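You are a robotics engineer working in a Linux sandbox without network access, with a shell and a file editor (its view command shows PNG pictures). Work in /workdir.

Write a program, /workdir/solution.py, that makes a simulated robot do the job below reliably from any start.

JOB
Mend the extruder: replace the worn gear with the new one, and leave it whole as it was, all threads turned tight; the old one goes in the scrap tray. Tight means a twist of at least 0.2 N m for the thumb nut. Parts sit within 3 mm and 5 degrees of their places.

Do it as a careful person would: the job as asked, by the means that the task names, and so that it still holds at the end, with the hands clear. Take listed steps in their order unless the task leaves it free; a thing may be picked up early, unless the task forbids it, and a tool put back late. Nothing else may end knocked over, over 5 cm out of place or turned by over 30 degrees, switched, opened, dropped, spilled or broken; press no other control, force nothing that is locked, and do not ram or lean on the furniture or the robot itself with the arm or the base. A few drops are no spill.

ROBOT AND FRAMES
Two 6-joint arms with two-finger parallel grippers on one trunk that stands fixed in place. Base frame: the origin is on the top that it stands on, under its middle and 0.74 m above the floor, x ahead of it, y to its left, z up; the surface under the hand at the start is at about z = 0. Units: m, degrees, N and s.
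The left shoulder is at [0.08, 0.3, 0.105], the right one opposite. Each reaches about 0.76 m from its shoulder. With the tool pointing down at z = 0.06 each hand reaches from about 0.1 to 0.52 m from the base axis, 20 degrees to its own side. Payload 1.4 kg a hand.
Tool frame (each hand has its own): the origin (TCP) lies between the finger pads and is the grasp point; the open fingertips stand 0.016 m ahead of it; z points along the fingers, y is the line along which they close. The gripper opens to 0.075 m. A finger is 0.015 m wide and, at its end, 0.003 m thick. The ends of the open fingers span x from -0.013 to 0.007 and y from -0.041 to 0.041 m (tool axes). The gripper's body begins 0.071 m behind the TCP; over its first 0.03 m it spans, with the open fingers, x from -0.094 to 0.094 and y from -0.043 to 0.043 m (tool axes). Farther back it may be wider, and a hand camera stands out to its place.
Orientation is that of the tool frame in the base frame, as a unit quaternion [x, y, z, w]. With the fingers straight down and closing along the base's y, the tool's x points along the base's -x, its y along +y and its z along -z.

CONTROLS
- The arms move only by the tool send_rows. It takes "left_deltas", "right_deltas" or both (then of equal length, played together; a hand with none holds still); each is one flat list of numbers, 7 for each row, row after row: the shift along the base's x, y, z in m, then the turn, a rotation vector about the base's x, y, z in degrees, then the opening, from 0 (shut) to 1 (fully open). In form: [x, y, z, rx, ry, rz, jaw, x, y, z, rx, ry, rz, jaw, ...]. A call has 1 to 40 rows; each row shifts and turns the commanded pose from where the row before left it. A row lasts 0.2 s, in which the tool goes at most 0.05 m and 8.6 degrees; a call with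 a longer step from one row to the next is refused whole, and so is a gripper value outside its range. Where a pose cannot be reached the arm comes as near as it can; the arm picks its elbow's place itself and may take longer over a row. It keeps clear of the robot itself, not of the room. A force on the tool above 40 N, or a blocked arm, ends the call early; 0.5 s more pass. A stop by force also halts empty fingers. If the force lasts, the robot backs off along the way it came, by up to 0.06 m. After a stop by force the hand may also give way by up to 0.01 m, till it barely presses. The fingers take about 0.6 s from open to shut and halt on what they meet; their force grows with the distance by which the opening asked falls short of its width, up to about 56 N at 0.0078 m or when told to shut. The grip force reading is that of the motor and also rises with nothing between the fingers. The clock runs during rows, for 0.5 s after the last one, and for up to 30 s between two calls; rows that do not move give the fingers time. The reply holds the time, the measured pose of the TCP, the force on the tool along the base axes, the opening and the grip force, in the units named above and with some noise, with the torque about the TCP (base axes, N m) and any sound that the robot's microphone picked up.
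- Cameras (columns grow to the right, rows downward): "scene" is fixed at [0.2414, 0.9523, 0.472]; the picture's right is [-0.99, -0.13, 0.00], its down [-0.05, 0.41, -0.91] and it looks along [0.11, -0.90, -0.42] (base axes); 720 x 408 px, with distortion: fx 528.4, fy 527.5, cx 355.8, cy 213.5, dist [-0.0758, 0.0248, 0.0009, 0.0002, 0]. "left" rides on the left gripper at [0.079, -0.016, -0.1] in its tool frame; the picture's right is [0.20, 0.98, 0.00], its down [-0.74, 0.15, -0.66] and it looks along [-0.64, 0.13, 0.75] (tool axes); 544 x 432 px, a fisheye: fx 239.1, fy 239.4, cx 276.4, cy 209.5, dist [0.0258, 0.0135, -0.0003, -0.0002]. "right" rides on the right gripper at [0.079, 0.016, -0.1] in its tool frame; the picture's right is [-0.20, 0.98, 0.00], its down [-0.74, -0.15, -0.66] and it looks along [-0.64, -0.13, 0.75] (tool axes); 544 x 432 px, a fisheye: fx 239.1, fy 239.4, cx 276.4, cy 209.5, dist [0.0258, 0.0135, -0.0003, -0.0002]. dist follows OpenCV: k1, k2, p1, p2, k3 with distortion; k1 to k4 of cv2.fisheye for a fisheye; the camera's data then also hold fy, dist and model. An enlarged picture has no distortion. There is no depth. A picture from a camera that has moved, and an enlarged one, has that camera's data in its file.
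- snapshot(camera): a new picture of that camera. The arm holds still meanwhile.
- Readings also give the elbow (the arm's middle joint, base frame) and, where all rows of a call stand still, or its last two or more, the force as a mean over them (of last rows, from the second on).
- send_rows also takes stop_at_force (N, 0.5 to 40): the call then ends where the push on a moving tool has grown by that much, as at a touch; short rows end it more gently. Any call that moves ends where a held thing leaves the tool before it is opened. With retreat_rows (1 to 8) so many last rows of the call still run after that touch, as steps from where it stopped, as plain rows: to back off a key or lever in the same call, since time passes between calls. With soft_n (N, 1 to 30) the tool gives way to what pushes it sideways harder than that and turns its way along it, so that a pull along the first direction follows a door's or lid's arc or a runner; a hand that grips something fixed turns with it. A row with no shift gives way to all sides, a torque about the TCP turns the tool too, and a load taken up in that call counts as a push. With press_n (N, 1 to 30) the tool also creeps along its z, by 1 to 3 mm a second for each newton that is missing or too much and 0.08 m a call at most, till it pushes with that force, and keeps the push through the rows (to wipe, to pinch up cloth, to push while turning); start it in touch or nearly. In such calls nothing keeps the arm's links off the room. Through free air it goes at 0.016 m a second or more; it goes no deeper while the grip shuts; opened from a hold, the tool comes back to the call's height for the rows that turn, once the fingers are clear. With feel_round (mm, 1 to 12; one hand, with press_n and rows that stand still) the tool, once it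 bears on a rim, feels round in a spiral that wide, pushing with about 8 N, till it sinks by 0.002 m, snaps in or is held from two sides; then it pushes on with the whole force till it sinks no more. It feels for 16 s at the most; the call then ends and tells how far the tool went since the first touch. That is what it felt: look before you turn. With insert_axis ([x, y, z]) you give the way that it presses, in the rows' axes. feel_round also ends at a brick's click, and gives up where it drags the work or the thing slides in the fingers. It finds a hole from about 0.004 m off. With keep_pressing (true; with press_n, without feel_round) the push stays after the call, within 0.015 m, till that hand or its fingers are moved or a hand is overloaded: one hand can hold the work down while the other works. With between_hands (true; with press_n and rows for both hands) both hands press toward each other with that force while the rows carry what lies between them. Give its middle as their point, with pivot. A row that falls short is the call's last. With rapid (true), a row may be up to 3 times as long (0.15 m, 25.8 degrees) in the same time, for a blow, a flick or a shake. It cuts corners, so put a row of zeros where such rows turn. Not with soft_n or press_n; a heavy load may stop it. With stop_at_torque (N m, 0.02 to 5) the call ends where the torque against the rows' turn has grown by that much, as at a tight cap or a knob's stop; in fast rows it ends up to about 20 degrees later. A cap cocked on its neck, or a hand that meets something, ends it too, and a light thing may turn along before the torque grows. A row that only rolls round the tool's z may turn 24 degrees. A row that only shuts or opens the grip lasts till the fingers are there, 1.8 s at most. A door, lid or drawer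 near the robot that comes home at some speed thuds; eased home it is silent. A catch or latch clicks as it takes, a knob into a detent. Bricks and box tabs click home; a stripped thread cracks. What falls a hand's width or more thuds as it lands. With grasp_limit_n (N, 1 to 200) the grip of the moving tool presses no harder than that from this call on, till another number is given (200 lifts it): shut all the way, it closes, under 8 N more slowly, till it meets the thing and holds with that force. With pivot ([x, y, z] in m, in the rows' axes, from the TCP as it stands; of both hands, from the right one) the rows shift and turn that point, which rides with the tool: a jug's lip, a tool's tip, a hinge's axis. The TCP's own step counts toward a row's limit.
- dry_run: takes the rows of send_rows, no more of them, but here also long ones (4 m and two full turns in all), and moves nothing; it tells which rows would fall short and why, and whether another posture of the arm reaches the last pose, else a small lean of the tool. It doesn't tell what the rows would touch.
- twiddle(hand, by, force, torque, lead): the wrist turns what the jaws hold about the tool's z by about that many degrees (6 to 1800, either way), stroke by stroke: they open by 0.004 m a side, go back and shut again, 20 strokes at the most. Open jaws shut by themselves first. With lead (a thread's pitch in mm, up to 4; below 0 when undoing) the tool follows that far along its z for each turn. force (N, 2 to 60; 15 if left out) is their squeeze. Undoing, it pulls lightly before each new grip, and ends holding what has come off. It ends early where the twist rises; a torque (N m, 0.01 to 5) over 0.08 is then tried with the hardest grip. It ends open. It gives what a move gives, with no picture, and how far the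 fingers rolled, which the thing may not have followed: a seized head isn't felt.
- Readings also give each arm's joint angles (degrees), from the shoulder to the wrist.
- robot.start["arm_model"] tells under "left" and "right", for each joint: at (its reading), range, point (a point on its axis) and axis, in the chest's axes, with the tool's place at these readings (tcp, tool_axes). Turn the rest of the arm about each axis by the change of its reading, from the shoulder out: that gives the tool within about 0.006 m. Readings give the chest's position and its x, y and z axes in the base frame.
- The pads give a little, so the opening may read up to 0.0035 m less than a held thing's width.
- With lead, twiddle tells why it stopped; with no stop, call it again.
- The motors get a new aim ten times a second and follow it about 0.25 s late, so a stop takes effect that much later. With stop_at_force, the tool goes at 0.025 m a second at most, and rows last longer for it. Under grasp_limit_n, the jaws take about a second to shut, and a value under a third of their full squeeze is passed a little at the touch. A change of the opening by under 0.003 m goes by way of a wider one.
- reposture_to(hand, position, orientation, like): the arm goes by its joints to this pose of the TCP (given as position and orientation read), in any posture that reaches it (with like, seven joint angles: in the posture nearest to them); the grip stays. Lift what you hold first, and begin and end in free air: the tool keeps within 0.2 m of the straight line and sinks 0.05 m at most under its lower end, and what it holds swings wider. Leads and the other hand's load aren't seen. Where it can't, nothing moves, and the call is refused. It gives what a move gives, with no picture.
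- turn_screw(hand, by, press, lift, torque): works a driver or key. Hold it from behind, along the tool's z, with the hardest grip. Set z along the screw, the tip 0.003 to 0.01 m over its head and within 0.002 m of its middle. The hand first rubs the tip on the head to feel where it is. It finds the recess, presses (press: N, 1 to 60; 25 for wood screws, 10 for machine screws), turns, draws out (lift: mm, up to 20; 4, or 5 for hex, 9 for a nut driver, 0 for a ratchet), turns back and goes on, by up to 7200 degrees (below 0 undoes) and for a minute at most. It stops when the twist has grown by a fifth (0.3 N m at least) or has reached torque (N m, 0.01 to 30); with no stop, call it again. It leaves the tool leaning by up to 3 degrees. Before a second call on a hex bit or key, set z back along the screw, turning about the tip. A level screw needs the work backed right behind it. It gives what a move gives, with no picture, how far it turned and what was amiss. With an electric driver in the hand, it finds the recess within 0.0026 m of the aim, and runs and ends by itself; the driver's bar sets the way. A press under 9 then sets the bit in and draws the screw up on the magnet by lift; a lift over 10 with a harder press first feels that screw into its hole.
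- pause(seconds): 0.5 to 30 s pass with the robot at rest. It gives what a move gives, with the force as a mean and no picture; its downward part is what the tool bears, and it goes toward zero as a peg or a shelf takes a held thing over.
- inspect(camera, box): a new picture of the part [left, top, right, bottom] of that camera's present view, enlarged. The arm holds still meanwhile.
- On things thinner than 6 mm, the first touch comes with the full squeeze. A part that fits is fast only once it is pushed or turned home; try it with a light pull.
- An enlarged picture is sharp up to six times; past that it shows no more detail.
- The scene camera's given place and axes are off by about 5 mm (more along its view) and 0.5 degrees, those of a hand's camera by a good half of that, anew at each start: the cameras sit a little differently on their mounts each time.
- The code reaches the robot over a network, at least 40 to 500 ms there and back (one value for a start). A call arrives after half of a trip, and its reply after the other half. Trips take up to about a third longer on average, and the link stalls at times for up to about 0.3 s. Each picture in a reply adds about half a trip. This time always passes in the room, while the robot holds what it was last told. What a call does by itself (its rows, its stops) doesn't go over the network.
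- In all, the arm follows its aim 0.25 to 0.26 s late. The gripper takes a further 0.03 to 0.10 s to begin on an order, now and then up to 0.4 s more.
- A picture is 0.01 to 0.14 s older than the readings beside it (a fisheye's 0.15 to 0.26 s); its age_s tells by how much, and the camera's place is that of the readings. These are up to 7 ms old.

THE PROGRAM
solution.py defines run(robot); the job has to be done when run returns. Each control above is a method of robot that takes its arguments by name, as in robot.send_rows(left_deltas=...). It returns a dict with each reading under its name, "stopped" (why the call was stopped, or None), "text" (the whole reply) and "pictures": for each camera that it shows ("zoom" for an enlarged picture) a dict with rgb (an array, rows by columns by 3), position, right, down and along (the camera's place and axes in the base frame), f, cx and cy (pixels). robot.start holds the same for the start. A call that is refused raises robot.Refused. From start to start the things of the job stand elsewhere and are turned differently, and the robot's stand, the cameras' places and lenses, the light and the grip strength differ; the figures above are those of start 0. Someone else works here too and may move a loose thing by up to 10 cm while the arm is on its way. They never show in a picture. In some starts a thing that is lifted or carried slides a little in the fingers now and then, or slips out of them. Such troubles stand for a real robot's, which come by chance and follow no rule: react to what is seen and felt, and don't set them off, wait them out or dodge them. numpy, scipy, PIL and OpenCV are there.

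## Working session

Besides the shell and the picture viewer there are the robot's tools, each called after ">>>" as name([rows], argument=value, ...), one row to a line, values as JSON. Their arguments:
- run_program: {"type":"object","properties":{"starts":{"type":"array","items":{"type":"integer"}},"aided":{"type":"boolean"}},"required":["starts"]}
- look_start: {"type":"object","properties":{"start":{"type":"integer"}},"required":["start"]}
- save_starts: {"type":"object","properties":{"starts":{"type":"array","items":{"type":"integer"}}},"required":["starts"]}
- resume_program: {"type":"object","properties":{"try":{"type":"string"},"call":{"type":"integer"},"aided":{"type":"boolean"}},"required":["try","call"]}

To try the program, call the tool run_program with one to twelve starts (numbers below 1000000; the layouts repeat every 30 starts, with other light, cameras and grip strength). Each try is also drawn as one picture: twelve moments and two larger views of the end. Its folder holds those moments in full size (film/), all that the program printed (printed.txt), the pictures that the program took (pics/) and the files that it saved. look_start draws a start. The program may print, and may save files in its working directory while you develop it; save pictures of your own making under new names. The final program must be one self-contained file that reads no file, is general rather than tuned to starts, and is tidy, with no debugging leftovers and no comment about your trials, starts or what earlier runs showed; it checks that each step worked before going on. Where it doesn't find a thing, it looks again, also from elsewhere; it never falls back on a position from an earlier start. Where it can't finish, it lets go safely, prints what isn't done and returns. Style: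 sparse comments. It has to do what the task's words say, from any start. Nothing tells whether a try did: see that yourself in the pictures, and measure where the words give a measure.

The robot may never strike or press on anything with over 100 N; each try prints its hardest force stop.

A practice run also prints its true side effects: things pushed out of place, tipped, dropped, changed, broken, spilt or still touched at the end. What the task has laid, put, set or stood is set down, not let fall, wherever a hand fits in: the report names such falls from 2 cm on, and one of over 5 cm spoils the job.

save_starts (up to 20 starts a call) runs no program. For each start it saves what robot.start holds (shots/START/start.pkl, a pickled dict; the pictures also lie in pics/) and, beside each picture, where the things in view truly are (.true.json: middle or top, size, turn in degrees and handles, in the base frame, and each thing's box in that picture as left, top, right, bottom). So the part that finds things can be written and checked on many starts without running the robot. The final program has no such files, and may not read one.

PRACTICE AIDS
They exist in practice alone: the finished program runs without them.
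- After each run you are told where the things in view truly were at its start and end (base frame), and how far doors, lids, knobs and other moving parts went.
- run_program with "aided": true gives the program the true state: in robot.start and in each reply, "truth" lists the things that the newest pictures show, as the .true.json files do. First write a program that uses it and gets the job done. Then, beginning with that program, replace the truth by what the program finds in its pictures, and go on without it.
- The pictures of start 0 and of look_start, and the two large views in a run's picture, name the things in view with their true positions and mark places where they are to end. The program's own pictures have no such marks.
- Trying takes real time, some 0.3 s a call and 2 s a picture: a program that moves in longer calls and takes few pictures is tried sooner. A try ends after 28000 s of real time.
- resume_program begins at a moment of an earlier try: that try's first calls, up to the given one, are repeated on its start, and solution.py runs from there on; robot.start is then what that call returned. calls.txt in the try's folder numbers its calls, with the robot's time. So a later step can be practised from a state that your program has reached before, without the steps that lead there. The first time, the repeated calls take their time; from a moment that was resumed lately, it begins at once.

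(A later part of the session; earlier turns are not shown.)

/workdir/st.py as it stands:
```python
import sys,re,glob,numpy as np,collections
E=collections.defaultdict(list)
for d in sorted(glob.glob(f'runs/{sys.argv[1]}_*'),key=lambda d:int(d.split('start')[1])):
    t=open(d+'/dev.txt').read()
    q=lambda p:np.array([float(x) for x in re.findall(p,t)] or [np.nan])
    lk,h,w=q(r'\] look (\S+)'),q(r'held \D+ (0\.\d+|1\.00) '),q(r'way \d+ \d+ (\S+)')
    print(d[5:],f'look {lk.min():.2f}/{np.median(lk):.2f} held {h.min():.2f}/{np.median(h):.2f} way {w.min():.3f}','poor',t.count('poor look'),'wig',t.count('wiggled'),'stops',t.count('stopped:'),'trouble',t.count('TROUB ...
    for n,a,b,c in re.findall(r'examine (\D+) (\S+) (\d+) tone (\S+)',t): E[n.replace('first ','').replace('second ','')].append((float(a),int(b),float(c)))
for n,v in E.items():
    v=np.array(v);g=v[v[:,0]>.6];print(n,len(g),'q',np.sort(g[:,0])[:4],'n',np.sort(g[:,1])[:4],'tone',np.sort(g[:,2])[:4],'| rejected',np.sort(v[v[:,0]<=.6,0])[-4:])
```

```bash
cd /workdir && ls && python3 st.py 027 | head -80 && wc -l src/*
```

```text
__pycache__
an.py
base0.py
build.sh
dev_head.py
devlog.py
e.py
ed.py
ex1.py
ex10.py
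ex11.py
ex2.py
ex3.py
ex4.py
ex5.py
ex6.py
ex7.py
ex8.py
ex9.py
final.sh
items.pkl
lay.py
lg.py
mont.py
o1.txt
o2.txt
off.py
pics
rs.py
runs
shape0.py
shots
sol_019.py
solution.py
src
src_012
src_014
src_016
src_019
src_022
src_027
st.py
start0
t1.py
t10.py
t11.py
t12.py
t13.py
t14.py
t15.py
t16.py
t17.py
t18.py
t19.py
t2.py
t20.py
t21.py
t22.py
t23.py
t24.py
t25.py
t25b.py
t26.py
t27.py
t28.pkl
t28.py
t28b.pkl
t28b.py
t29.py
t3.py
t30.py
t4.py
t5.py
t6.py
t7.py
t8.py
t9.py
v
views009.pkl
027_start10 look 0.71/0.83 held 0.68/0.87 way 0.006 poor 0 wig 0 stops 11 trouble 9 thread [5.7 5.4] side [0.91 0.6 ] | The extruder is mended.
027_start12 look 0.66/0.86 held 0.59/0.82 way 0.001 poor 2 wig 0 stops 8 trouble 8 thread [6.4 6.1] side [1.03 0.66] | The extruder is mended.
027_start13 look 0.82/0.87 held 0.75/0.78 way -0.001 poor 0 wig 0 stops 1 trouble 22 thread [nan] side [nan] | The hand stays where it is: th
027_start15 look 0.78/0.88 held 0.73/0.89 way 0.004 poor 0 wig 0 stops 10 trouble 8 thread [6.3 6.2] side [1.06 0.71] | The extruder is mended.
027_start17 look 0.78/0.88 held 0.82/0.95 way 0.007 poor 0 wig 0 stops 7 trouble 5 thread [5.8 6.2] side [1.02 0.66] | The extruder is mended.
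027_start19 look 0.84/0.90 held 0.78/0.90 way 0.006 poor 0 wig 0 stops 4 trouble 2 thread [5.6 5.6] side [1.02 0.67] | The extruder is mended.
027_start26 look 0.79/0.87 held 0.88/0.94 way 0.006 poor 0 wig 0 stops 4 trouble 3 thread [6.4 6. ] side [1.05 0.62] | The extruder is mended.
027_start29 look 0.82/0.88 held 0.84/0.94 way 0.001 poor 0 wig 0 stops 5 trouble 3 thread [6.3 5.7] side [0.99 0.63] | The extruder is mended.
027_start30 look 0.84/0.91 held 0.78/0.95 way 0.000 poor 0 wig 0 stops 7 trouble 18 thread [nan] side [1.02 0.7 ] | Giving up: the first thumb nut
027_start51 look 0.84/0.93 held 0.81/0.90 way 0.002 poor 0 wig 2 stops 11 trouble 10 thread [5.7 7.5] side [1.08 0.68] | The extruder is mended.
leaflet 10 q [0.9  0.98 0.98 0.98] n [284. 328. 483. 512.] tone [0.37 0.48 0.52 0.54] | rejected []
extruder 10 q [0.83 0.84 0.86 0.87] n [591. 591. 614. 614.] tone [0.21 0.23 0.24 0.29] | rejected []
scrap tray 39 q [0.76 0.79 0.81 0.83] n [ 38.  73.  77. 113.] tone [0.72 0.72 0.75 0.76] | rejected []
new gear 63 q [0.77 0.81 0.84 0.84] n [46. 65. 68. 79.] tone [0.32 0.34 0.41 0.42] | rejected [0.27 0.29 0.31 0.54]
thumb nut 500 q [0.61 0.61 0.61 0.61] n [11. 12. 13. 13.] tone [0.24 0.27 0.28 0.28] | rejected [0.6 0.6 0.6 0.6]
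cover 77 q [0.79 0.79 0.84 0.85] n [66. 68. 68. 69.] tone [0.78 0.83 0.9  0.91] | rejected []
worn gear 45 q [0.62 0.68 0.71 0.74] n [36. 43. 43. 58.] tone [0.02 0.1  0.1  0.11] | rejected [0.5  0.51 0.54 0.55]
  126 src/10_geom.py
  191 src/20_shapes.py
  138 src/25_parts.py
  259 src/30_vision.py
  216 src/40_arm.py
  337 src/60_bench.py
  512 src/70_job.py
 1779 total
```

```bash
cd /workdir && cat src/60_bench.py
```

```text
# ---------------------------------------------------------------- getting about

class Bench:
    """Where everything is, and how the working arm moves among it."""

    def __init__(self, robot):
        self.arms = [Arm(robot, side) for side in ('left', 'right')]
        self.nuts = [make_nut('first thumb nut', STUD_X), make_nut('second thumb nut', -STUD_X)]
        self.cover = make_cover()
        self.worn, self.new = make_gear('worn gear', 'purple', 0.01), make_gear('new gear', 'brass', 0.12)
        self.tray = Thing('scrap tray', TRAY, TRAY_HULL, Looks('red', 0.045, 0.5, 70, 0.015))
        self.leaflet = Thing('leaflet', LEAFLET, LEAFLET_HULL, Looks('paper', 0.13, 0.15, 120, 0.13))
        self.things = [*self.nuts, self.cover, self.worn, self.new, self.tray, self.leaflet]
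        self.arm, self.extruder, self.held, self.in_hand = self.arms[0], None, None, None
        self.boldness = 0.0

    def known(self, but=None):
        return [t for t in self.things if t.pose is not None and t is not self.held and t is not but]

    def in_tray(self, point):
        return self.tray.pose is not None and (np.abs(apply(inv(self.tray.pose), point)) < (0.06, 0.045, 0.03)).all()

    def obstacles(self, but=None, at=None):
        """What the hand has to keep off when it handles one part at that pose."""
        hulls = TRUNK_HULLS + [hull for arm in self.arms for hull in arm.links()[:2 if arm is self.arm else None]]
        blocks = [Block(hull, 0.012) for hull in hulls]
        if self.extruder is not None:
            blocks += [Block(apply(self.extruder, hull)) for hull in HOUSING_HULLS + PIN_HULLS]
        for thing in self.known(but):
            hollow = thing is self.tray and at is not None and self.in_tray(at[:3, 3])
            margin = {self.tray: 0.002, self.leaflet: 0.01}.get(thing, 0.0)
            blocks += [Block(apply(thing.pose, hull), margin) for hull in (ROUND_THE_TRAY if hollow else [thing.hull])]
        for block in (block for block in blocks if block.margin):
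            if at is not None:
                # A margin for doubt is not needed where the part itself lies.
                block.margin += np.clip(block.distance(apply(at, but.hull)).min(), -2 * block.margin, 0)
            block.margin -= self.boldness
        return blocks

    def clearance(self, q, blocks, width, travelling=False):
        centres, radii = self.arm.spheres(q, width)
        if travelling and self.held:
            load = apply(self.arm.tool_at(q) @ self.in_hand, self.held.hull)
            load = np.vstack([load, *((load + np.roll(load, k, 0)) / 2 for k in (2, 4))])
            centres, radii = np.vstack([centres, load]), np.r_[radii, np.zeros(len(load))]
        heights = centres[:, 2] - radii
        if not travelling and heights.min() > -0.0005:
            heights = heights[FINGERTIP_SPHERES:]
        return min(heights.min(), *((block.distance(centres) - radii).min() for block in blocks))

    def leaning(self, T):
        """Joint readings for T, with the tool leaning outward as far as the reach needs."""
        across = np.cross(self.arm.outward(T), UP)
        for lean in range(0, 65, 5):
            q = self.arm.joints_for(pose(rot(across * np.radians(lean)) @ T[:3, :3], T[:3, 3]), 1.5)
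            if q is not None:
                return q
        return None

    def way_to(self, T):
        """A path of joint readings through free air to T, as low as can be; None where there is none."""
        arm, blocks = self.arm, self.obstacles()
        ends = start, goal = arm.q, self.leaning(T)
        if goal is None:
            return None
        here, there = (self.clearance(q, blocks, arm.width, True) for q in ends)
        if there < 0:
            return None
        squeezed = max(0, 0.001 - here)
        wanted = min(0.021, here + squeezed, there) - 0.001

        def raised(q, height, reach=1.0):
            T = arm.tool_at(q)
            T[:2, 3] = arm.foot[:2] + reach * (T[:2, 3] - arm.foot[:2])
            return self.leaning(above(T, max(0, height - T[2, 3])))

        def routes():
            if min(here, there) > 0.001:
                yield []
            for height in (0.08, 0.11, 0.135, 0.17):
                if not squeezed or height > arm.tool[2, 3] + 0.02:
                    yield [raised(q, height) for q in ends]
            for height, reach in ((0.15, 0.75), (0.15, 1.25), (0.15, 0.55), (0.22, 1), (0.22, 0.6)):
                yield [raised(start, height), *(raised(q, height, reach) for q in ends), raised(goal, height)]

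        best = min(0.003, wanted - 0.001), None
        for via in routes():
            if any(q is None for q in via):
                continue
            knots = [start, *via, goal]
            path = [q for a, b in zip(knots, knots[1:])
                    for q in np.linspace(a, b, 2 + int((np.abs(b - a) / [0.05, 0.05, 0.05, 0.1, 0.1, 0.12]).max()))[1:]]
            rooms = np.array([self.clearance(q, blocks, arm.width, True) for q in path])
            # A hand that starts too close to something is let off only until it has got clear.
            room = (rooms + squeezed * (np.maximum.accumulate(rooms) < 0.001)).min()
            if room > best[0]:
                best = room, path
            if room >= wanted:
                break
        dev('way', len(via), len(best[1] or []), f'{best[0]:.3f} of {wanted:.3f}')  #DEV
        return best[1]

    def go(self, T):
        path = self.way_to(T)
        return path is not None and self.arm.follow(path, 0.035, 8.4, rest=2)

    def travel(self, T):
        if not self.go(T):
            raise Failure('there is no clear way for the arm')

    def back_off(self):
        path = [self.leaning(above(self.arm.tool, height)) for height in (0.01, 0.02, 0.03, 0.04)]
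        if self.arm.tool[2, 3] < 0.12:
            self.arm.follow([q for q in path if q is not None], 0.01)

    def ease(self, part, place, grasp, blocks):
        """How comfortably the hand grasps the part at that place and lifts it; minus infinity where it cannot."""
        T, opening, room, slack = place @ grasp, part.width_in(grasp) + PLAY, 0.012, 10
        for height in (0, part.rise(T)):
            q = self.arm.joints_for(above(T, height), 1.5) if T[2, 2] < -0.6 and room > 0.001 else None
            if q is None:
                return -np.inf
            room, slack = min(room, self.clearance(q, blocks, opening)), min(slack, self.arm.slack(q))
        return room / 0.012 + slack / 10 - 0.1 * T[:3, 0] @ self.arm.outward(T) if room > 0.001 else -np.inf


# ---------------------------------------------------------------- looking

class Lookout(Bench):
    """Finds things. An eye is a function that takes a picture, enlarged round the points that it is given."""

    def __init__(self, robot):
        super().__init__(robot)
        self.camera = Camera(robot, 'scene')
        self.camera_pose = self.camera.lens.pose

    def overview(self, points=None):
        picture = self.camera.picture(self.camera_pose, points)
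        for hull in TRUNK_HULLS + [hull for arm in self.arms for hull in arm.links()]:
            picture.hidden |= picture.silhouette(hull)
        return picture

    def assembly(self, but=None):
        return BODY + [Placed(shape, inv(self.extruder) @ part.pose) for part in self.known(but) if part.mounted
                       for shape in (COVER_LANDMARKS if part is self.cover else part.shapes)]

    def scenery(self, but=None, extruder=True):
        """The bodies that may hide something."""
        bodies = [(t.shapes, t.pose) for t in self.known(but) if not t.mounted]
        if self.held and self.held is not but:
            bodies.append((self.held.shapes, self.arm.tool @ self.in_hand))
        return bodies + [(self.assembly(but), self.extruder)] if extruder and self.extruder is not None else bodies

    def in_sight(self, thing, tool):
        """The share of a thing that the hand camera sees with the tool at that pose."""
        points = apply(thing.pose, 0.6 * thing.hull)
        return (first_hit(self.scenery(thing), (tool @ self.arm.mount)[:3, 3], points) == 1).mean()

    def sightings(self, picture, thing):
        """The places where the picture shows a patch like the thing's, the likeliest first."""
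        looks, scenery = thing.looks, self.scenery(thing)
        places = grid(np.arange(-0.1, 0.9, looks.radius / 3), np.arange(-0.8, 0.8, looks.radius / 3))
        if self.extruder is not None and isinstance(thing, Part):
            near = np.linalg.norm(places - self.extruder[:3, 3], axis=1) < 0.08
            places[near, 2] = 10 - 10 * first_hit(scenery[-1:], apply(self.extruder, 10 * UP), places[near])
        lift = (looks.height + thing.base) * UP
        score = picture.patches(looks.tone, places + lift, looks.radius)
        places, score = places[score > 0.08], score[score > 0.08]
        free = first_hit(scenery, picture.pose[:3, 3], 2 * (places + lift) - picture.pose[:3, 3])
        score *= 0.4 * (free > 0.5) + 0.6 * (free == 1)
        centre, within = ((0.3, 0, 0), 0.5) if thing.pose is None else (thing.pose[:3, 3] * [1, 1, 0], 0.2)
        score /= 1 + (np.linalg.norm(places - centre, axis=1) / within) ** 2
        uv = picture.pixels(places + lift)
        while score.max(initial=0) > 0.04:
            i = score.argmax()
            dev('sighting', thing.name, np.round(places[i], 3).tolist(), f'{score[i]:.2f}')  #DEV
            yield places[i]
            score[np.linalg.norm(uv - uv[i], axis=1) < 1.5 * looks.radius * picture.scale(places[i] + lift)] = 0

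    def can_lie(self, thing, T):
        """A thing cannot lie sunk in the bench, inside the extruder or where its twin is."""
        lowest, middle = apply(T, thing.hull)[:, 2].min(), T[:3, 3]
        if self.extruder is None:
            return lowest > -0.04
        inside = any(Block(apply(self.extruder, hull)).distance(middle) < 0.001 for hull in HOUSING_HULLS)
        twin = any(t.shapes is thing.shapes and norm(t.pose[:3, 3] - middle) < 0.012 for t in self.known(thing))
        return lowest > -0.018 and not inside and not twin

    def examine(self, picture, thing, searches):
        """The best fit of the thing in the picture; its quality is 0 where it cannot be right.

        Each search is a list of guesses and the span by which they may be off.
        """
        scenery = self.scenery(thing)
        fits = [match(picture, thing.shapes, *search, scenery) for search in searches]
        if len(searches) > 1:
            fits.append(match(picture, thing.shapes, [best_of(fits).pose], thing.span(3, 10), scenery))
        fit = best_of(fits)
        hull, looks = apply(fit.pose, thing.hull), thing.looks
        dev_draw(fit, thing.name.split()[-1])  #DEV
        dev('examine', thing.name, f'{fit.quality:.2f} {fit.count} tone {picture.share(looks.tone, hull):.2f} tilt {tilt(fit.pose):.0f}', np.round(fit.pose[:3, 3] * 1000, 1).tolist(), *[f'{f.quality:.2f}/{f.count}/{tilt(f.pose):.0f}' for f in fits[:-1]])  #DEV
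        faint = fit.count < looks.least_edges or picture.share(looks.tone, hull) < looks.least_colour
        if faint or not self.can_lie(thing, fit.pose):
            fit.quality = 0.0
        return fit

    def recognise(self, eye, thing, place, fallen, *hints):
        yaw = heading(place) - 90 if thing.pose is None else heading(thing.pose[:, 0])
        doubt = spread(20, (4, 4, 0)) * (eye != self.overview and self.extruder is None)
        searches = [([thing.resting(R, place) for R in stances], span + doubt) for stances, span in thing.stances(yaw)]
        searches[1 + fallen:] = hints
        picture = eye(thing.region(searches))
        if fallen and thing is self.cover:
            searches.append((by_silhouette(picture, thing, place), thing.span(8, 9)))
        return self.examine(picture, thing, searches)

    def spot(self, eye, thing, fallen=False, wanted=0.7):
        """Look for a thing with one eye; tell whether it was found."""
        for place in itertools.islice(self.sightings(eye(), thing), 3):
            fit = self.recognise(eye, thing, place, fallen)
            if fit.quality > wanted:
                thing.pose = fit.pose
                return True
        return False

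    def eyes(self, near):
        """Eyes to search with, the arm moving on between them: round a point, then over the whole bench."""
        yield from (self.arm.picture, self.overview)
        facing, reach = heading(near - self.arm.foot), norm((near - self.arm.foot)[:2])
        close = [(facing, reach + out, roll) for out, roll in ((0, 0), (0, 100), (0, -100), (0.14, 0), (-0.1, 0))]
        for yaw, distance, roll in close + [(yaw, r, 0) for r in (0.25, 0.42) for yaw in (-80, -40, 0, 40, 80)]:
            point = self.arm.foot + about_z(yaw) @ (np.clip(distance, 0.2, 0.5), 0, 0.135)
            if self.go(grasp_pose(point, yaw + roll, 0)):
                yield from (self.arm.picture, self.overview)

    def confirm(self, thing, fallen):
        """Go close to a thing to see how it lies; tell whether it is there."""
        place = thing.pose[:3, 3] * [1, 1, 0]
        facing, heights = heading(place - self.arm.foot), apply(thing.pose, thing.hull)[:, 2]
        lean = -20 if norm(place - self.arm.foot) < 0.15 else 0
        stand = place - 0.002 * lean * self.arm.outward(thing.pose)
        views = [grasp_pose(stand + (heights.max() + h) * UP, facing + roll, lean)
                 for h in (0.05, 0.1) for roll in (0, 50, -50, 100, -100)]
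        if not any(self.in_sight(thing, T) > share and self.go(T) for share in (0.95, 0.5) for T in views):
            return True
        as_sighted = [thing.pose], thing.span(8, 5)
        fit = self.recognise(self.arm.picture, thing, place + max(0, heights.min()) * UP, fallen, as_sighted)
        thing.pose = fit.pose
        return fit.quality > 0.6

    def find(self, thing, near, fallen=False):
        last = thing.pose
        for k, eye in enumerate(self.eyes(near)):
            if self.spot(eye, thing, fallen, 0.6 if fallen or k > 7 else 0.7):
                if self.extruder is None or self.confirm(thing, fallen):
                    dev_truth(self, thing, thing.pose)  #DEV
                    return
            thing.pose = last
        raise Failure(f'the {thing.name} is nowhere to be seen')

    def measure(self, thing):
        """Take a close look at a thing; tell whether it is about where it was thought to be."""
        searches = [([thing.pose], thing.span((12, 12, 8), (4, 4, 6)))]
        fit = self.examine(self.arm.picture(thing.region(searches)), thing, searches)
        dev('measure', fmt(gap(fit.pose, thing.pose)))  #DEV
        if fit.quality > 0.6:
            thing.pose = fit.pose
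            dev_truth(self, thing, thing.pose)  #DEV
        return fit.quality > 0.6

    def look(self, span=spread(3, 0.7)):
        """Learn where the hand truly is from a picture of the extruder."""
        picture = self.arm.picture(apply(self.extruder, EXTRUDER_VIEW + np.sign(EXTRUDER_VIEW) * span[:3] * [1, 1, 0]))
        shapes, scenery = self.assembly(), self.scenery(extruder=False)
        for wider, wanted in ((1, 0.68), (3, 0.6)):
            fit = match(picture, shapes, [self.extruder], wider * span, scenery, wider + 1)
            dev_draw(fit, 'look')  #DEV
            if fit.quality > wanted and fit.count > 40:
                dev(f'look {fit.quality:.2f} {fit.count}')  #DEV
                self.arm.learn(fit, self.extruder)
                return True
            dev('poor look', fit.quality, fit.count)  #DEV
        return False

    def over_extruder(self, height, roll=0):
        return grasp_pose(apply(self.extruder, height * UP), heading(self.arm.outward(self.extruder)) + roll, 0)

    def calibrate(self):
        """Look at the extruder from three sides to learn how the arm's readings are off; tell whether it showed."""
        arm = self.arm
        arm.anchor = apply(self.extruder, COVER_TOP * UP)
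        found_fingers, looks = arm.find_fingers(), 0
        for height, roll in ((0.15, 0), (0.125, 70), (0.125, -70), (0.14, 35), (0.14, -35)):
            if (looks < 3 or not found_fingers) and self.go(self.over_extruder(height if looks else 0.15, roll)):
                found_fingers = found_fingers or arm.find_fingers()
                looks += found_fingers and self.look(spread(8, 1.5) if looks else spread((25, 25, 14), (4, 4, 6)))
        return looks > 0

    def elbow_room(self, arm):
        return 0 if self.leaflet.pose is None else -apply(inv(self.leaflet.pose), arm.home[:3, 3])[1]

    def find_extruder(self):
        """Find the extruder, choose the arm that works on it and check with that arm's camera."""
        parts = [self.cover, *self.nuts, self.worn]
        shapes = BODY + [Placed(s, part.seat) for part in parts[:-1] for s in part.shapes]
        hull = corners((-0.052, -0.025, 0), (0.052, 0.025, 0.075))
        whole = Thing('extruder', shapes, hull, Looks('blue', 0.03, 0.1, 150, 0.066))
        self.arm, other = sorted(self.arms, key=self.elbow_room, reverse=True)
        for eye in itertools.chain([self.overview, other.picture], self.eyes(np.array([0.3, 0, 0]))):
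            if not self.spot(eye, whole, wanted=0.62):
                continue
            self.extruder = pose(about_z(heading(whole.pose[:, 0])), whole.pose[:3, 3] * [1, 1, 0])
            for part in parts:
                part.pose, part.mounted = self.extruder @ part.seat, True
            nearest = min(self.arms, key=lambda arm: norm(self.extruder[:3, 3] - arm.foot) - 0.1 * self.elbow_room(arm))
            if nearest is not self.arm:
                self.go(self.arm.home)
                self.arm = nearest
            if self.calibrate():
                if eye == self.overview:
                    self.camera_pose = self.extruder @ inv(whole.pose) @ self.camera_pose
                return
            for thing in (*parts, whole):
                thing.pose = self.extruder = None
        raise Failure('the extruder is nowhere to be seen')

    def find_leaflet(self, eyes, wanted):
        return self.leaflet.pose is not None or any(self.spot(eye, self.leaflet, wanted=wanted) for eye in eyes)

    def survey(self):
        self.find_leaflet([self.overview, *(arm.picture for arm in self.arms)], 0.82)
        self.find_extruder()
        self.find_leaflet(itertools.islice(self.eyes(self.extruder[:3, 3]), 8), 0.8)
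        for thing in (self.tray, self.new):
            self.find(thing, self.extruder[:3, 3])
```

```bash
cd /workdir && cat src/70_job.py
```

```text
# ---------------------------------------------------------------- picking and placing

FIRM, HARDEST = 35, 200
TURNS_TO_RIGHT = (78, 62, 40, 0)


class Handler(Lookout):
    def __init__(self, robot):
        super().__init__(robot)
        self.vain_grasps = []

    def grips(self, width):
        return -0.004 < self.arm.width - width < 0.002

    def holds(self):
        return self.held is not None and self.grips(self.held.width_in(inv(self.in_hand)))

    def check_hold(self):
        """Make sure that the part is in the fingers, and see how it lies there."""
        arm, part = self.arm, self.held
        if not self.holds():
            raise Failure(f'the {part.name} has left the fingers')
        guess, axes = arm.tool @ self.in_hand, self.in_hand[:3, :3] ** 2
        picture = arm.picture(part.surroundings(guess, 0.011))
        for mm, degrees in (((6, 0.7, 7), (1.5, 14, 1.5)), ((12, 1.5, 12), (5, 35, 5))):
            fit = match(picture, part.shapes, [guess], part.span(mm @ axes, degrees @ axes), self.scenery(part))
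            dev_draw(fit, 'held')  #DEV
            dev('held', part.name, f'{fit.quality:.2f}', fit.count, fmt(gap(inv(guess) @ fit.pose, np.eye(4))))  #DEV
            if fit.quality > 0.58:
                self.in_hand = inv(arm.tool) @ fit.pose
                return

    def placing(self, part, grasp, goals, yaws=ALL_ROUND):
        """The ease and the tool's pose with which a part so grasped gets to a goal, turned by any of the yaws."""
        blocks, best = self.obstacles(part, goals[0]), (-np.inf, None)
        tips = apply(grasp, np.vstack(finger_hulls(part.width_in(grasp) + PLAY)))
        for rank, goal in enumerate(goals):
            overhang = max(0, 0.0003 - apply(goal, tips)[:, 2].min())
            for yaw in yaws if overhang < 0.012 else ():
                place = pose(about_z(yaw) @ goal[:3, :3], goal[:3, 3] + overhang * UP)
                # A part that lies with its top away from the arm cannot be righted.
                averted = max(0, place[:3, 2] @ self.arm.outward(place))
                ease = self.ease(part, place, grasp, blocks) - 0.02 * rank - 100 * overhang - averted
                if ease > best[0]:
                    best = ease, place @ grasp
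            if best[0] > 1.5:
                break
        return best

    def plan_grasp(self, part, grasps, goals, yaws=ALL_ROUND):
        """The grasp that best suits both where the part is and a goal; None where none does."""
        here = above(part.pose, max(0, -apply(part.pose, part.hull)[:, 2].min()))
        blocks, options, there, best = self.obstacles(part, here), [], {}, (-np.inf, None)
        for grasp in grasps:
            T, ease = here @ grasp, self.ease(part, here, grasp, blocks)
            if ease > -np.inf and sum(norm(gap(T, vain) / spread(20, 25)) < 1 for vain in self.vain_grasps) < 2:
                awkward = (180 - tilt(T)) / 60 + 3 * abs(T[2, 1]) + 20 * norm(grasp[:3, 3])
                options.append((ease - awkward + (part.mounted or self.in_sight(part, above(T, 0.04))), grasp))
        for ease, grasp in sorted(options, key=lambda option: -option[0]):
            if ease + 2.1 <= best[0]:
                break
            case = tuple(((goals[0] @ grasp)[2] if part.round else grasp.ravel()).round(4))
            if case not in there:
                there[case] = self.placing(part, grasp, goals, yaws)[0]
            if ease + there[case] > best[0]:
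                best = ease + there[case], grasp
                note = f'lean {180 - tilt(here @ grasp):.0f}>{180 - tilt(goals[0] @ grasp):.0f} w {part.width_in(grasp):.3f}', np.round(grasp[:3, 3] * 1000), round(ease, 2), round(there[case], 2)  #DEV
        dev('plan', part.name, f'tilt {tilt(here):.0f}>{tilt(goals[0]):.0f}', best[1] is not None and ' '.join(map(str, note)))  #DEV
        return best[1]

    def take(self, part):
        part.align(self.arm.tool[:3, 1])
        self.held, self.in_hand = part, inv(self.arm.tool) @ part.pose

    def pick(self, part, grasp):
        arm = self.arm
        self.vain_grasps.append(part.pose @ grasp)
        arm.grip(part.width_in(grasp) + PLAY)
        self.travel(above(part.pose @ grasp, 0.04))
        if part.mounted:
            self.look()
        elif self.in_sight(part, arm.tool) > 0.5 and not self.measure(part):
            raise Failure(f'the {part.name} is not where it was')
        T = part.pose @ grasp
        arm.steer(T, [0.02])
        if not arm.line(T, stop_at_force=20):
            raise Failure(f'the fingers met something on their way to the {part.name}')
        arm.grip(0, grasp_limit_n=FIRM)
        dev('gripped', arm.width, fmt(gap(arm.tool, T)), arm.force)  #DEV
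        if not self.grips(part.width_in(grasp)):
            raise Failure(f'the fingers missed the {part.name}')
        self.vain_grasps.clear()
        self.take(part)
        arm.line(above(T, part.rise(T)), 0.005)
        part.mounted = False
        self.check_hold()

    def release(self, T):
        arm, part = self.arm, self.held
        part.pose = arm.tool @ self.in_hand
        arm.line(pose(T, (*T[:2, 3], arm.tool[2, 3] - 0.0005)))
        arm.grip(part.width_in(inv(self.in_hand)) + PLAY)
        self.held = None
        arm.line(above(T, part.rise(T)))

    def free_spots(self, part):
        """Points on bare bench near the extruder, the handiest first; a part that is to be righted gets more room."""
        blocks, picture = self.obstacles(part), self.overview()
        centre, radius = self.extruder[:3, 3], norm(part.hull[0])
        spots = centre + grid(*[np.arange(-0.3, 0.31, 0.02)] * 2)
        room = np.min([block.distance(spots + h * UP) for block in blocks for h in (0.004, 0.1)], 0) - radius
        cramped = np.maximum((0.05 if tilt(part.pose) < 30 else 0.1) - room, 0)
        stretch = np.maximum(np.abs(np.linalg.norm(spots - self.arm.foot, axis=1) - 0.29) - 0.06, 0)
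        uv = picture.pixels(spots[:, None] + np.vstack([circle(12), circle(6) / 2]) * (radius + 0.01))
        clutter = ((1 - picture.sample(picture.tones['wood'], uv)) * picture.shows(uv)).mean(1)
        cost = np.linalg.norm(spots - centre, axis=1) + 0.1 * clutter + 3 * cramped + 2 * stretch
        return spots[np.argsort(cost + (room < 0.02) + (spots[:, 0] < 0.08))[:24:2]]

    def hover(self, *choices):
        """Carry the held part to above a goal of the first list that has one in reach, and tell its pose there."""
        for goals in choices:
            T = self.placing(self.held, inv(self.in_hand), goals)[1]
            if T is not None and self.go(above(T, 0.04)):
                return T @ self.in_hand
        raise Failure(f'the {self.held.name} lies badly in the fingers')

    def set_down(self, goal):
        arm, part = self.arm, self.held
        self.check_hold()
        T = goal @ inv(self.in_hand)
        if not arm.line(above(T, 0.008), stop_at_force=20) or not arm.lower(T, 0.008, -0.012):
            raise Failure(f'the {part.name} does not come to rest where it should')
        self.release(T)
        if tilt(goal) > 8 or not self.measure(part):
            self.locate(part)

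    def parking_grasp(self, part, spots):
        part.align(np.cross(UP, self.arm.outward(part.pose) - 3 * part.pose[:3, 2]))
        for grasps, turn in itertools.product((part.grasps(), part.makeshift_grasps()), TURNS_TO_RIGHT):
            grasp = self.plan_grasp(part, grasps, [part.resting(righted(part.pose, turn), spot) for spot in spots])
            if grasp is not None:
                return grasp
        return None

    def plan_shove(self, part):
        """The first and the last pose of shut fingers that push the part toward open bench."""
        blocks, middle, hull = self.obstacles(part, part.pose), part.pose[:3, 3], apply(part.pose, part.hull)
        body, itself = (hull + hull[:, None]) / 2, Block(hull)

        def room(shift):
            return min(block.distance(body + shift + 0.003 * UP).min() for block in blocks)

        def clear(T, *more):
            q = self.arm.joints_for(T, 1.5)
            return q is not None and self.clearance(q, [*blocks, *more], 0) > 0.001

        for length in (0.055, 0.035):
            for way in sorted(circle(48), key=lambda way: -room(length * way)):
                if min(room(share * length * way) for share in (0.25, 0.5, 0.75)) < min(room(0), 0) - 0.002:
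                    continue
                start = middle - (((middle - hull) @ way).max() + 0.013) * way + max(0, 0.014 - middle[2]) * UP
                for pitch, yaw in itertools.product((0, 20, 40, -30), ALL_ROUND):
                    first = grasp_pose(start, heading(-way) + yaw, pitch)
                    rest = [above(first, 0.04), shifted(first, length / 2 * way), shifted(first, length * way)]
                    if clear(first, itself) and all(map(clear, rest)):
                        dev('shove', part.name, length, round(heading(way)), yaw, pitch, f'{room(0):.3f} > {room(0.8 * length * way):.3f}')  #DEV
                        return first, rest[-1]
        self.boldness = min(0.006, self.boldness + 0.002)
        raise Failure(f'there is no room to get at the {part.name}')

    def shove(self, part):
        first, last = self.plan_shove(part)
        self.arm.grip(0.001)
        self.travel(above(first, 0.04))
        if self.arm.line(first, stop_at_force=15):
            self.arm.line(last, stop_at_force=15)
        self.recover(part)

    def park(self, part):
        """Put a part on bare bench, as upright as the hand can turn it in one go; one that is hemmed in is pushed."""
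        spots = self.free_spots(part)
        if not self.held:
            grasp = self.parking_grasp(part, spots)
            if grasp is None:
                return self.shove(part)
            self.pick(part, grasp)
        stances = [righted(self.arm.tool @ self.in_hand, turn) for turn in TURNS_TO_RIGHT]
        stances.append(DOWN @ self.in_hand[:3, :3])
        self.set_down(self.hover(*([part.resting(R, spot) for spot in spots] for R in stances)))

    def fetch(self, part, goals, yaws=ALL_ROUND, pitches=ANY_PITCH):
        """Pick the part up so that it can get to a goal, first standing it somewhere handier if need be."""
            grasp = self.plan_grasp(part, part.grasps(pitches), goals, yaws)
            if grasp is not None:
                return self.pick(part, grasp)
            part.pose = part.pose @ HALF_TURN
            if tried % 2:
                self.park(part)
        raise Failure(f'no grasp suits the {part.name}')

    def seated(self, part):
        return norm(gap(part.pose, self.extruder @ part.seat)[:3]) < 0.0028 and tilt(part.pose) < 4

    def locate(self, part):
        """Find a thing that has fallen or been moved."""
        if part is self.tray:
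            return self.find(part, part.pose[:3, 3])
        last, part.mounted = part.pose, False
        self.find(part, last[:3, 3], fallen=True)
        if part not in self.nuts and part.pose[:3, 2] @ (UP - 0.3 * self.arm.outward(part.pose)) < 0:
            part.pose = part.pose @ pose(DOWN)
        if part.pose[:, 0] @ last[:, 0] < 0:
            part.pose = part.pose @ HALF_TURN
        offset = gap(part.pose, self.extruder @ part.seat)
        part.mounted = norm(offset[:2]) < 0.004 and offset[2] < part.depth
        if self.seated(part) and part not in self.nuts:
            part.pose = self.extruder @ part.seat

    def let_go(self):
        """Free the hand: what it carries is set down, anything else is left where it is."""
        arm, part = self.arm, self.held
        if self.holds() and not part.mounted:
            self.back_off()
            self.check_hold()
            return self.park(part)
        if part:
            part.pose, self.held = arm.tool @ self.in_hand, None
        if arm.jaw == 0 and arm.width > 0.003:
            arm.grip(arm.width + 0.012)
        self.back_off()

    def recover(self, part):
        """After a mishap, find the part again, and the loose things by it, which it may have knocked."""
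        self.let_go()
        self.arm.grip(FULL_OPENING)
        self.locate(part)
        for thing in self.known(part):
            near = Block(apply(thing.pose, thing.hull)).distance(apply(part.pose, part.hull)).min() < 0.04
            loose = not thing.mounted and thing is not self.leaflet
            if near and loose and self.in_sight(thing, self.arm.tool) > 0.5 and not self.measure(thing):
                # It may lie hidden under the part, and is then sought when it is needed.
                with contextlib.suppress(Failure):
                    self.locate(thing)


# ---------------------------------------------------------------- the job

THREAD_PITCH = 0.001
ENTRY = 0.006
ATTEMPTS = 12


class Repair(Handler):
    def steps(self):
        return [*((f'take the {part.name} off', self.take_off, part) for part in (*self.nuts, self.cover)),
                ('put the worn gear in the scrap tray', self.scrap, self.worn),
                *((f'fit the {part.name}', self.slide_on, part) for part in (self.new, self.cover)),
                *((f'screw the {nut.name} on tight', self.screw_on, nut) for nut in self.nuts)]

    def attempt(self, step, part):
        self.boldness = 0.0
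        for tried in range(ATTEMPTS):
            try:
                if tried:
                    self.recover(part)
                return step(part)
            except Failure as trouble:
                dev('TROUBLE', trouble)  #DEV
                if tried == ATTEMPTS - 1:
                    raise
                print(f'Trying again: {trouble}.')

    def take_off(self, part):
        if part.mounted and part in self.nuts:
            self.unscrew(part)
        for _ in range(4):
            if self.held or tilt(part.pose) > 10 or part.pose[2, 3] > 0.02:
                self.park(part)

    def find_gear_side(self):
        """With the cover off it shows which way round the extruder stands."""
        for roll in (0, 60, -60):
            if not self.go(self.over_extruder(0.125, roll)):
                continue
            picture, scores = self.arm.picture(apply(self.extruder, EXTRUDER_VIEW)), []
            for T in (self.extruder, self.extruder @ HALF_TURN):
                fit = match(picture, self.assembly(), [T], spread(3, 0.7), self.scenery(extruder=False))
                scores.append(fit.quality + picture.share('purple', apply(fit.pose @ self.worn.seat, self.worn.hull)))
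                dev('side', fit.quality, scores[-1])  #DEV
            if np.ptp(scores) > 0.1:
                if scores[1] > scores[0]:
                    self.extruder = self.extruder @ HALF_TURN
                    self.worn.pose = self.extruder @ self.worn.seat
                    for part in (self.cover, *self.nuts):
                        part.seat = HALF_TURN @ part.seat
                return
        raise Failure('the worn gear does not show')

    def tray_places(self, part):
        spots = sorted(grid((-0.03, 0, 0.03), (-0.018, 0, 0.018)), key=norm)
        return [part.resting(np.eye(3), apply(self.tray.pose, spot + TRAY_FLOOR * UP)) for spot in spots]

    def scrap(self, gear):
        if self.seated(gear):
            self.find_gear_side()
        if not self.in_tray(gear.pose[:3, 3]):
            self.fetch(gear, self.tray_places(gear))
            for _ in range(3):
                place = shifted(self.hover(self.tray_places(gear)), -self.tray.pose[:3, 3])
                if self.measure(self.tray):
                    self.set_down(shifted(place, self.tray.pose[:3, 3]))
                    break
                self.locate(self.tray)
        if self.held or not self.in_tray(gear.pose[:3, 3]):
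            raise Failure(f'the {gear.name} is not in the tray')

    def enter(self, T):
        """Lead the held part onto the end of its stud or shaft; T is the tool's pose with the part seated."""
        arm, part = self.arm, self.held
        seat = T @ self.in_hand

        def entered(by):
            return (arm.tool @ self.in_hand)[2, 3] < seat[2, 3] + part.depth - by

        self.travel(above(T, part.depth + 0.012))
        for offset in [np.zeros(3), np.zeros(3), *0.0012 * circle(4)]:
            for heights in ((0.007, 0.004), (0.0015,)):
                self.look()
                self.check_hold()
                T = shifted(seat, offset) @ inv(self.in_hand)
                arm.steer(above(T, part.depth), heights)
            arm.lower(above(T, part.depth), 0.0015, -ENTRY)
            for radius in (0.0012, 0.002):
                if not entered(0.0036):
                    arm.wiggle(radius)
                    dev('wiggled', fmt(gap(arm.tool, above(T, part.depth))), arm.force)  #DEV
            if entered(0.0026):
                self.check_hold()
            if entered(0.0026):
                part.mounted = True
                return seat @ inv(self.in_hand)
            arm.line(above(T, part.depth + 0.01))
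        raise Failure(f'the {part.name} does not go on')

    def check_seat(self, part):
        """Make sure by eye that a part that was let go on the extruder sits in its place."""
        for again in (False, True):
            part.pose = self.extruder @ part.seat
            if again and self.go(self.over_extruder(0.13)):
                self.look()
            if self.measure(part) and self.seated(part):
                part.pose = self.extruder @ part.seat
                return
        raise Failure(f'the {part.name} does not sit right')

    def slide_on(self, part):
        arm, seat, yaws = self.arm, [self.extruder @ part.seat], ALL_ROUND if part.round else [0]
        if not self.seated(part):
            self.fetch(part, seat, yaws, (0, 8, 15, 25, -15))
            T = self.placing(part, inv(self.in_hand), seat, yaws)[1]
            if T is None:
                raise Failure(f'the {part.name} lies badly in the fingers')
            T = self.enter(T)
            if not arm.lower(T, part.depth - ENTRY, 0.002, 0.005):
                arm.lower(T, 0.002, -0.004)
            self.release(T)
        self.check_seat(part)

    def stroke_range(self, nut):
        """The pitch of the tool and the yaws through which it can turn this nut."""
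        place = pose(p=(self.extruder @ nut.seat)[:3, 3])
        blocks, facing, best = self.obstacles(nut), heading(self.arm.outward(place)), (0, 0, [])
        for pitch in (0, 4, 8, 12):
            fits = [(yaw, self.ease(nut, place, grasp_pose(nut.hold * UP, yaw, pitch), blocks) > -np.inf)
                    for yaw in facing + np.arange(-119, 120, 14)]
            for ok, group in itertools.groupby(fits, lambda fit: fit[1]):
                yaws = [yaw for yaw, _ in group]
                if ok and len(yaws) - pitch / 3 > best[0]:
                    best = len(yaws) - pitch / 3, pitch, yaws
        if len(best[2]) < 4:
            raise Failure(f'there is no room to turn the {nut.name}')
        return best[1:]

    def unscrew(self, nut):
        arm, strokes = self.arm, Strokes(self, nut)
        strokes.height = max(0.0, nut.pose[2, 3] - strokes.seat[2, 3] - 0.001)
        arm.grip(nut.width + PLAY)
        self.travel(strokes.at(0, 0.03))
        self.look()
        arm.steer(strokes.at(0), (0.015, 0))
        for stroke in itertools.count():
            arm.grip(0, grasp_limit_n=FIRM if stroke else HARDEST, rest=0)
            if not self.grips(nut.width) or strokes.height > nut.depth:
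                raise Failure(f'the {nut.name} does not come off')
            arm.follow(strokes.path(1, THREAD_PITCH), turn=16)
            strokes.height += strokes.sweep / 360 * THREAD_PITCH
            nut.pose = above(strokes.seat, strokes.height)
            dev(f'{strokes.height*1000:.1f}', arm.width, arm.force, arm.moment, fmt(gap(arm.tool, strokes.at(strokes.sweep))))  #DEV
            if strokes.height > 0.0045:
                self.take(nut)
                before = arm.tool[2, 3]
                arm.line(strokes.at(strokes.sweep, 0.005))
                dev('pull', arm.force, arm.tool[2, 3] - before)  #DEV
                if arm.tool[2, 3] - before > 0.003 and self.grips(nut.width):
                    break
                arm.line(strokes.at(strokes.sweep), rest=0)
                self.held = None
            arm.follow([nut.width + PLAY] + strokes.path(-1), turn=16)
        arm.line(strokes.at(strokes.sweep, 0.021 - strokes.height))
        nut.mounted = False
        self.check_hold()

    def screw_on(self, nut):
        arm, strokes = self.arm, Strokes(self, nut)
        if nut.mounted:
            self.unscrew(nut)
        else:
            self.fetch(nut, [strokes.seat], pitches=[strokes.pitch])

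        def carrying(angle, height):
            return pose(about_z(strokes.first + angle), strokes.seat[:3, 3] + height * UP) @ inv(self.in_hand)

        angles = [a for a in strokes.angles[::-1] if arm.joints_for(carrying(a, nut.depth + 0.007)) is not None]
        if len(angles) < 4:
            raise Failure(f'the {nut.name} lies badly in the fingers')
        self.enter(carrying(angles[0], 0))
        strokes.height = (arm.tool @ self.in_hand)[2, 3] - strokes.seat[2, 3]
        dev('thread starts', strokes.height)  #DEV
        path = [arm.joints_for(carrying(a, strokes.height - 0.002)) for a in strokes.angles[::-1] if a <= angles[0]]
        arm.line(carrying(angles[0], strokes.height - 0.002))
        arm.follow(itertools.takewhile(lambda q: q is not None, path), turn=16)
        self.held, nut.pose = None, arm.tool @ self.in_hand
        self.run_down(nut, strokes)
        arm.grip(nut.width + PLAY)
        arm.line(strokes.at(strokes.angle(), 0.02))
        self.check_seat(nut)

    def run_down(self, nut, strokes):
        """Turn a nut that has caught its thread until the twist rises, then tighten it."""
        arm, idle = self.arm, []
        while strokes.height > -0.003:
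            strokes.height -= (strokes.sweep - strokes.angle()) / 360 * THREAD_PITCH
            arm.follow([nut.width + PLAY] + strokes.path(1, start=strokes.angle()), turn=16)
            if len(idle) > 2 and idle[-1] - np.median(idle[:-1]) > 0.15:
                if self.tighten(strokes, np.median(idle[:-1])):
                    return
                idle.pop()
                continue
            arm.grip(0, grasp_limit_n=FIRM, rest=0)
            if not self.grips(nut.width) or len(idle) > 60:
                break
            free = arm.follow(strokes.path(-1, 2 * THREAD_PITCH), turn=16, stop_at_torque=0.3)
            idle.append(strokes.torque(0) if free else 1.0)
            dev(f'{strokes.height*1000:.1f}', arm.width, arm.force, arm.moment, fmt(gap(arm.tool, strokes.at(0))), idle[-1])  #DEV
        raise Failure(f'the {nut.name} does not get tight')

    def tighten(self, strokes, idle):
        self.arm.grip(0, grasp_limit_n=HARDEST)
        torques = [0.0]
        for angle in np.arange(strokes.sweep - 8, max(0, strokes.sweep - 120), -5):
            self.arm.line(strokes.at(angle))
            torques.append(strokes.torque(angle) - idle)
            dev('tighten', angle, self.arm.width, self.arm.force, self.arm.moment, f'{strokes.angle() - angle:.2f} {torques[-1]:.2f}')  #DEV
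            if min(torques[-2:]) > 0.4:
                return True
        return np.mean(torques[-3:]) > 0.3


class Strokes:
    """The hand's poses as it turns a thumb nut; angles run from 0 to sweep, the way that undoes it."""

    def __init__(self, job, nut):
        self.arm, self.seat, self.hold, self.height = job.arm, job.extruder @ nut.seat, nut.hold, 0.0
        self.pitch, yaws = job.stroke_range(nut)
        dev('strokes', self.pitch, len(yaws))  #DEV
        self.first, self.sweep, self.angles = yaws[0], yaws[-1] - yaws[0], np.array(yaws) - yaws[0]

    def at(self, angle, lift=0.0):
        point = self.seat[:3, 3] + (self.hold + max(self.height, 0) + lift) * UP
        return grasp_pose(point, self.first + angle, self.pitch)

    def angle(self):
        middle = self.sweep / 2
        return (heading(-self.arm.tool[:, 0]) - self.first - middle + 180) % 360 - 180 + middle

    def path(self, way, lead=0.0, start=-1):
        angles = self.angles[self.angles > start][::way]
        return self.arm.path(self.at(angle, (angle - angles[0]) / 360 * lead) for angle in angles)

    def torque(self, angle):
        """The twist on the nut, from the motors' reading and from how far the soft wrist lags behind angle."""
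        return (self.arm.moment[2] + (self.angle() - angle) / 6.5) / 2


def run(robot):
    job = Repair(robot)
    steps = job.steps()
    try:
        job.survey()
        while steps:
            dev_state(job, 8 - len(steps))  #DEV
            job.attempt(*steps[0][1:])
            steps.pop(0)
        print('The extruder is mended.')
    except (Failure, robot.Refused) as trouble:
        print(f'Giving up: {trouble}. Not done: {"; ".join(step[0] for step in steps)}.')
    try:
        job.let_go()
        job.travel(job.arm.home)
    except (Failure, robot.Refused) as trouble:
        print(f'The hand stays where it is: {trouble}.')
```

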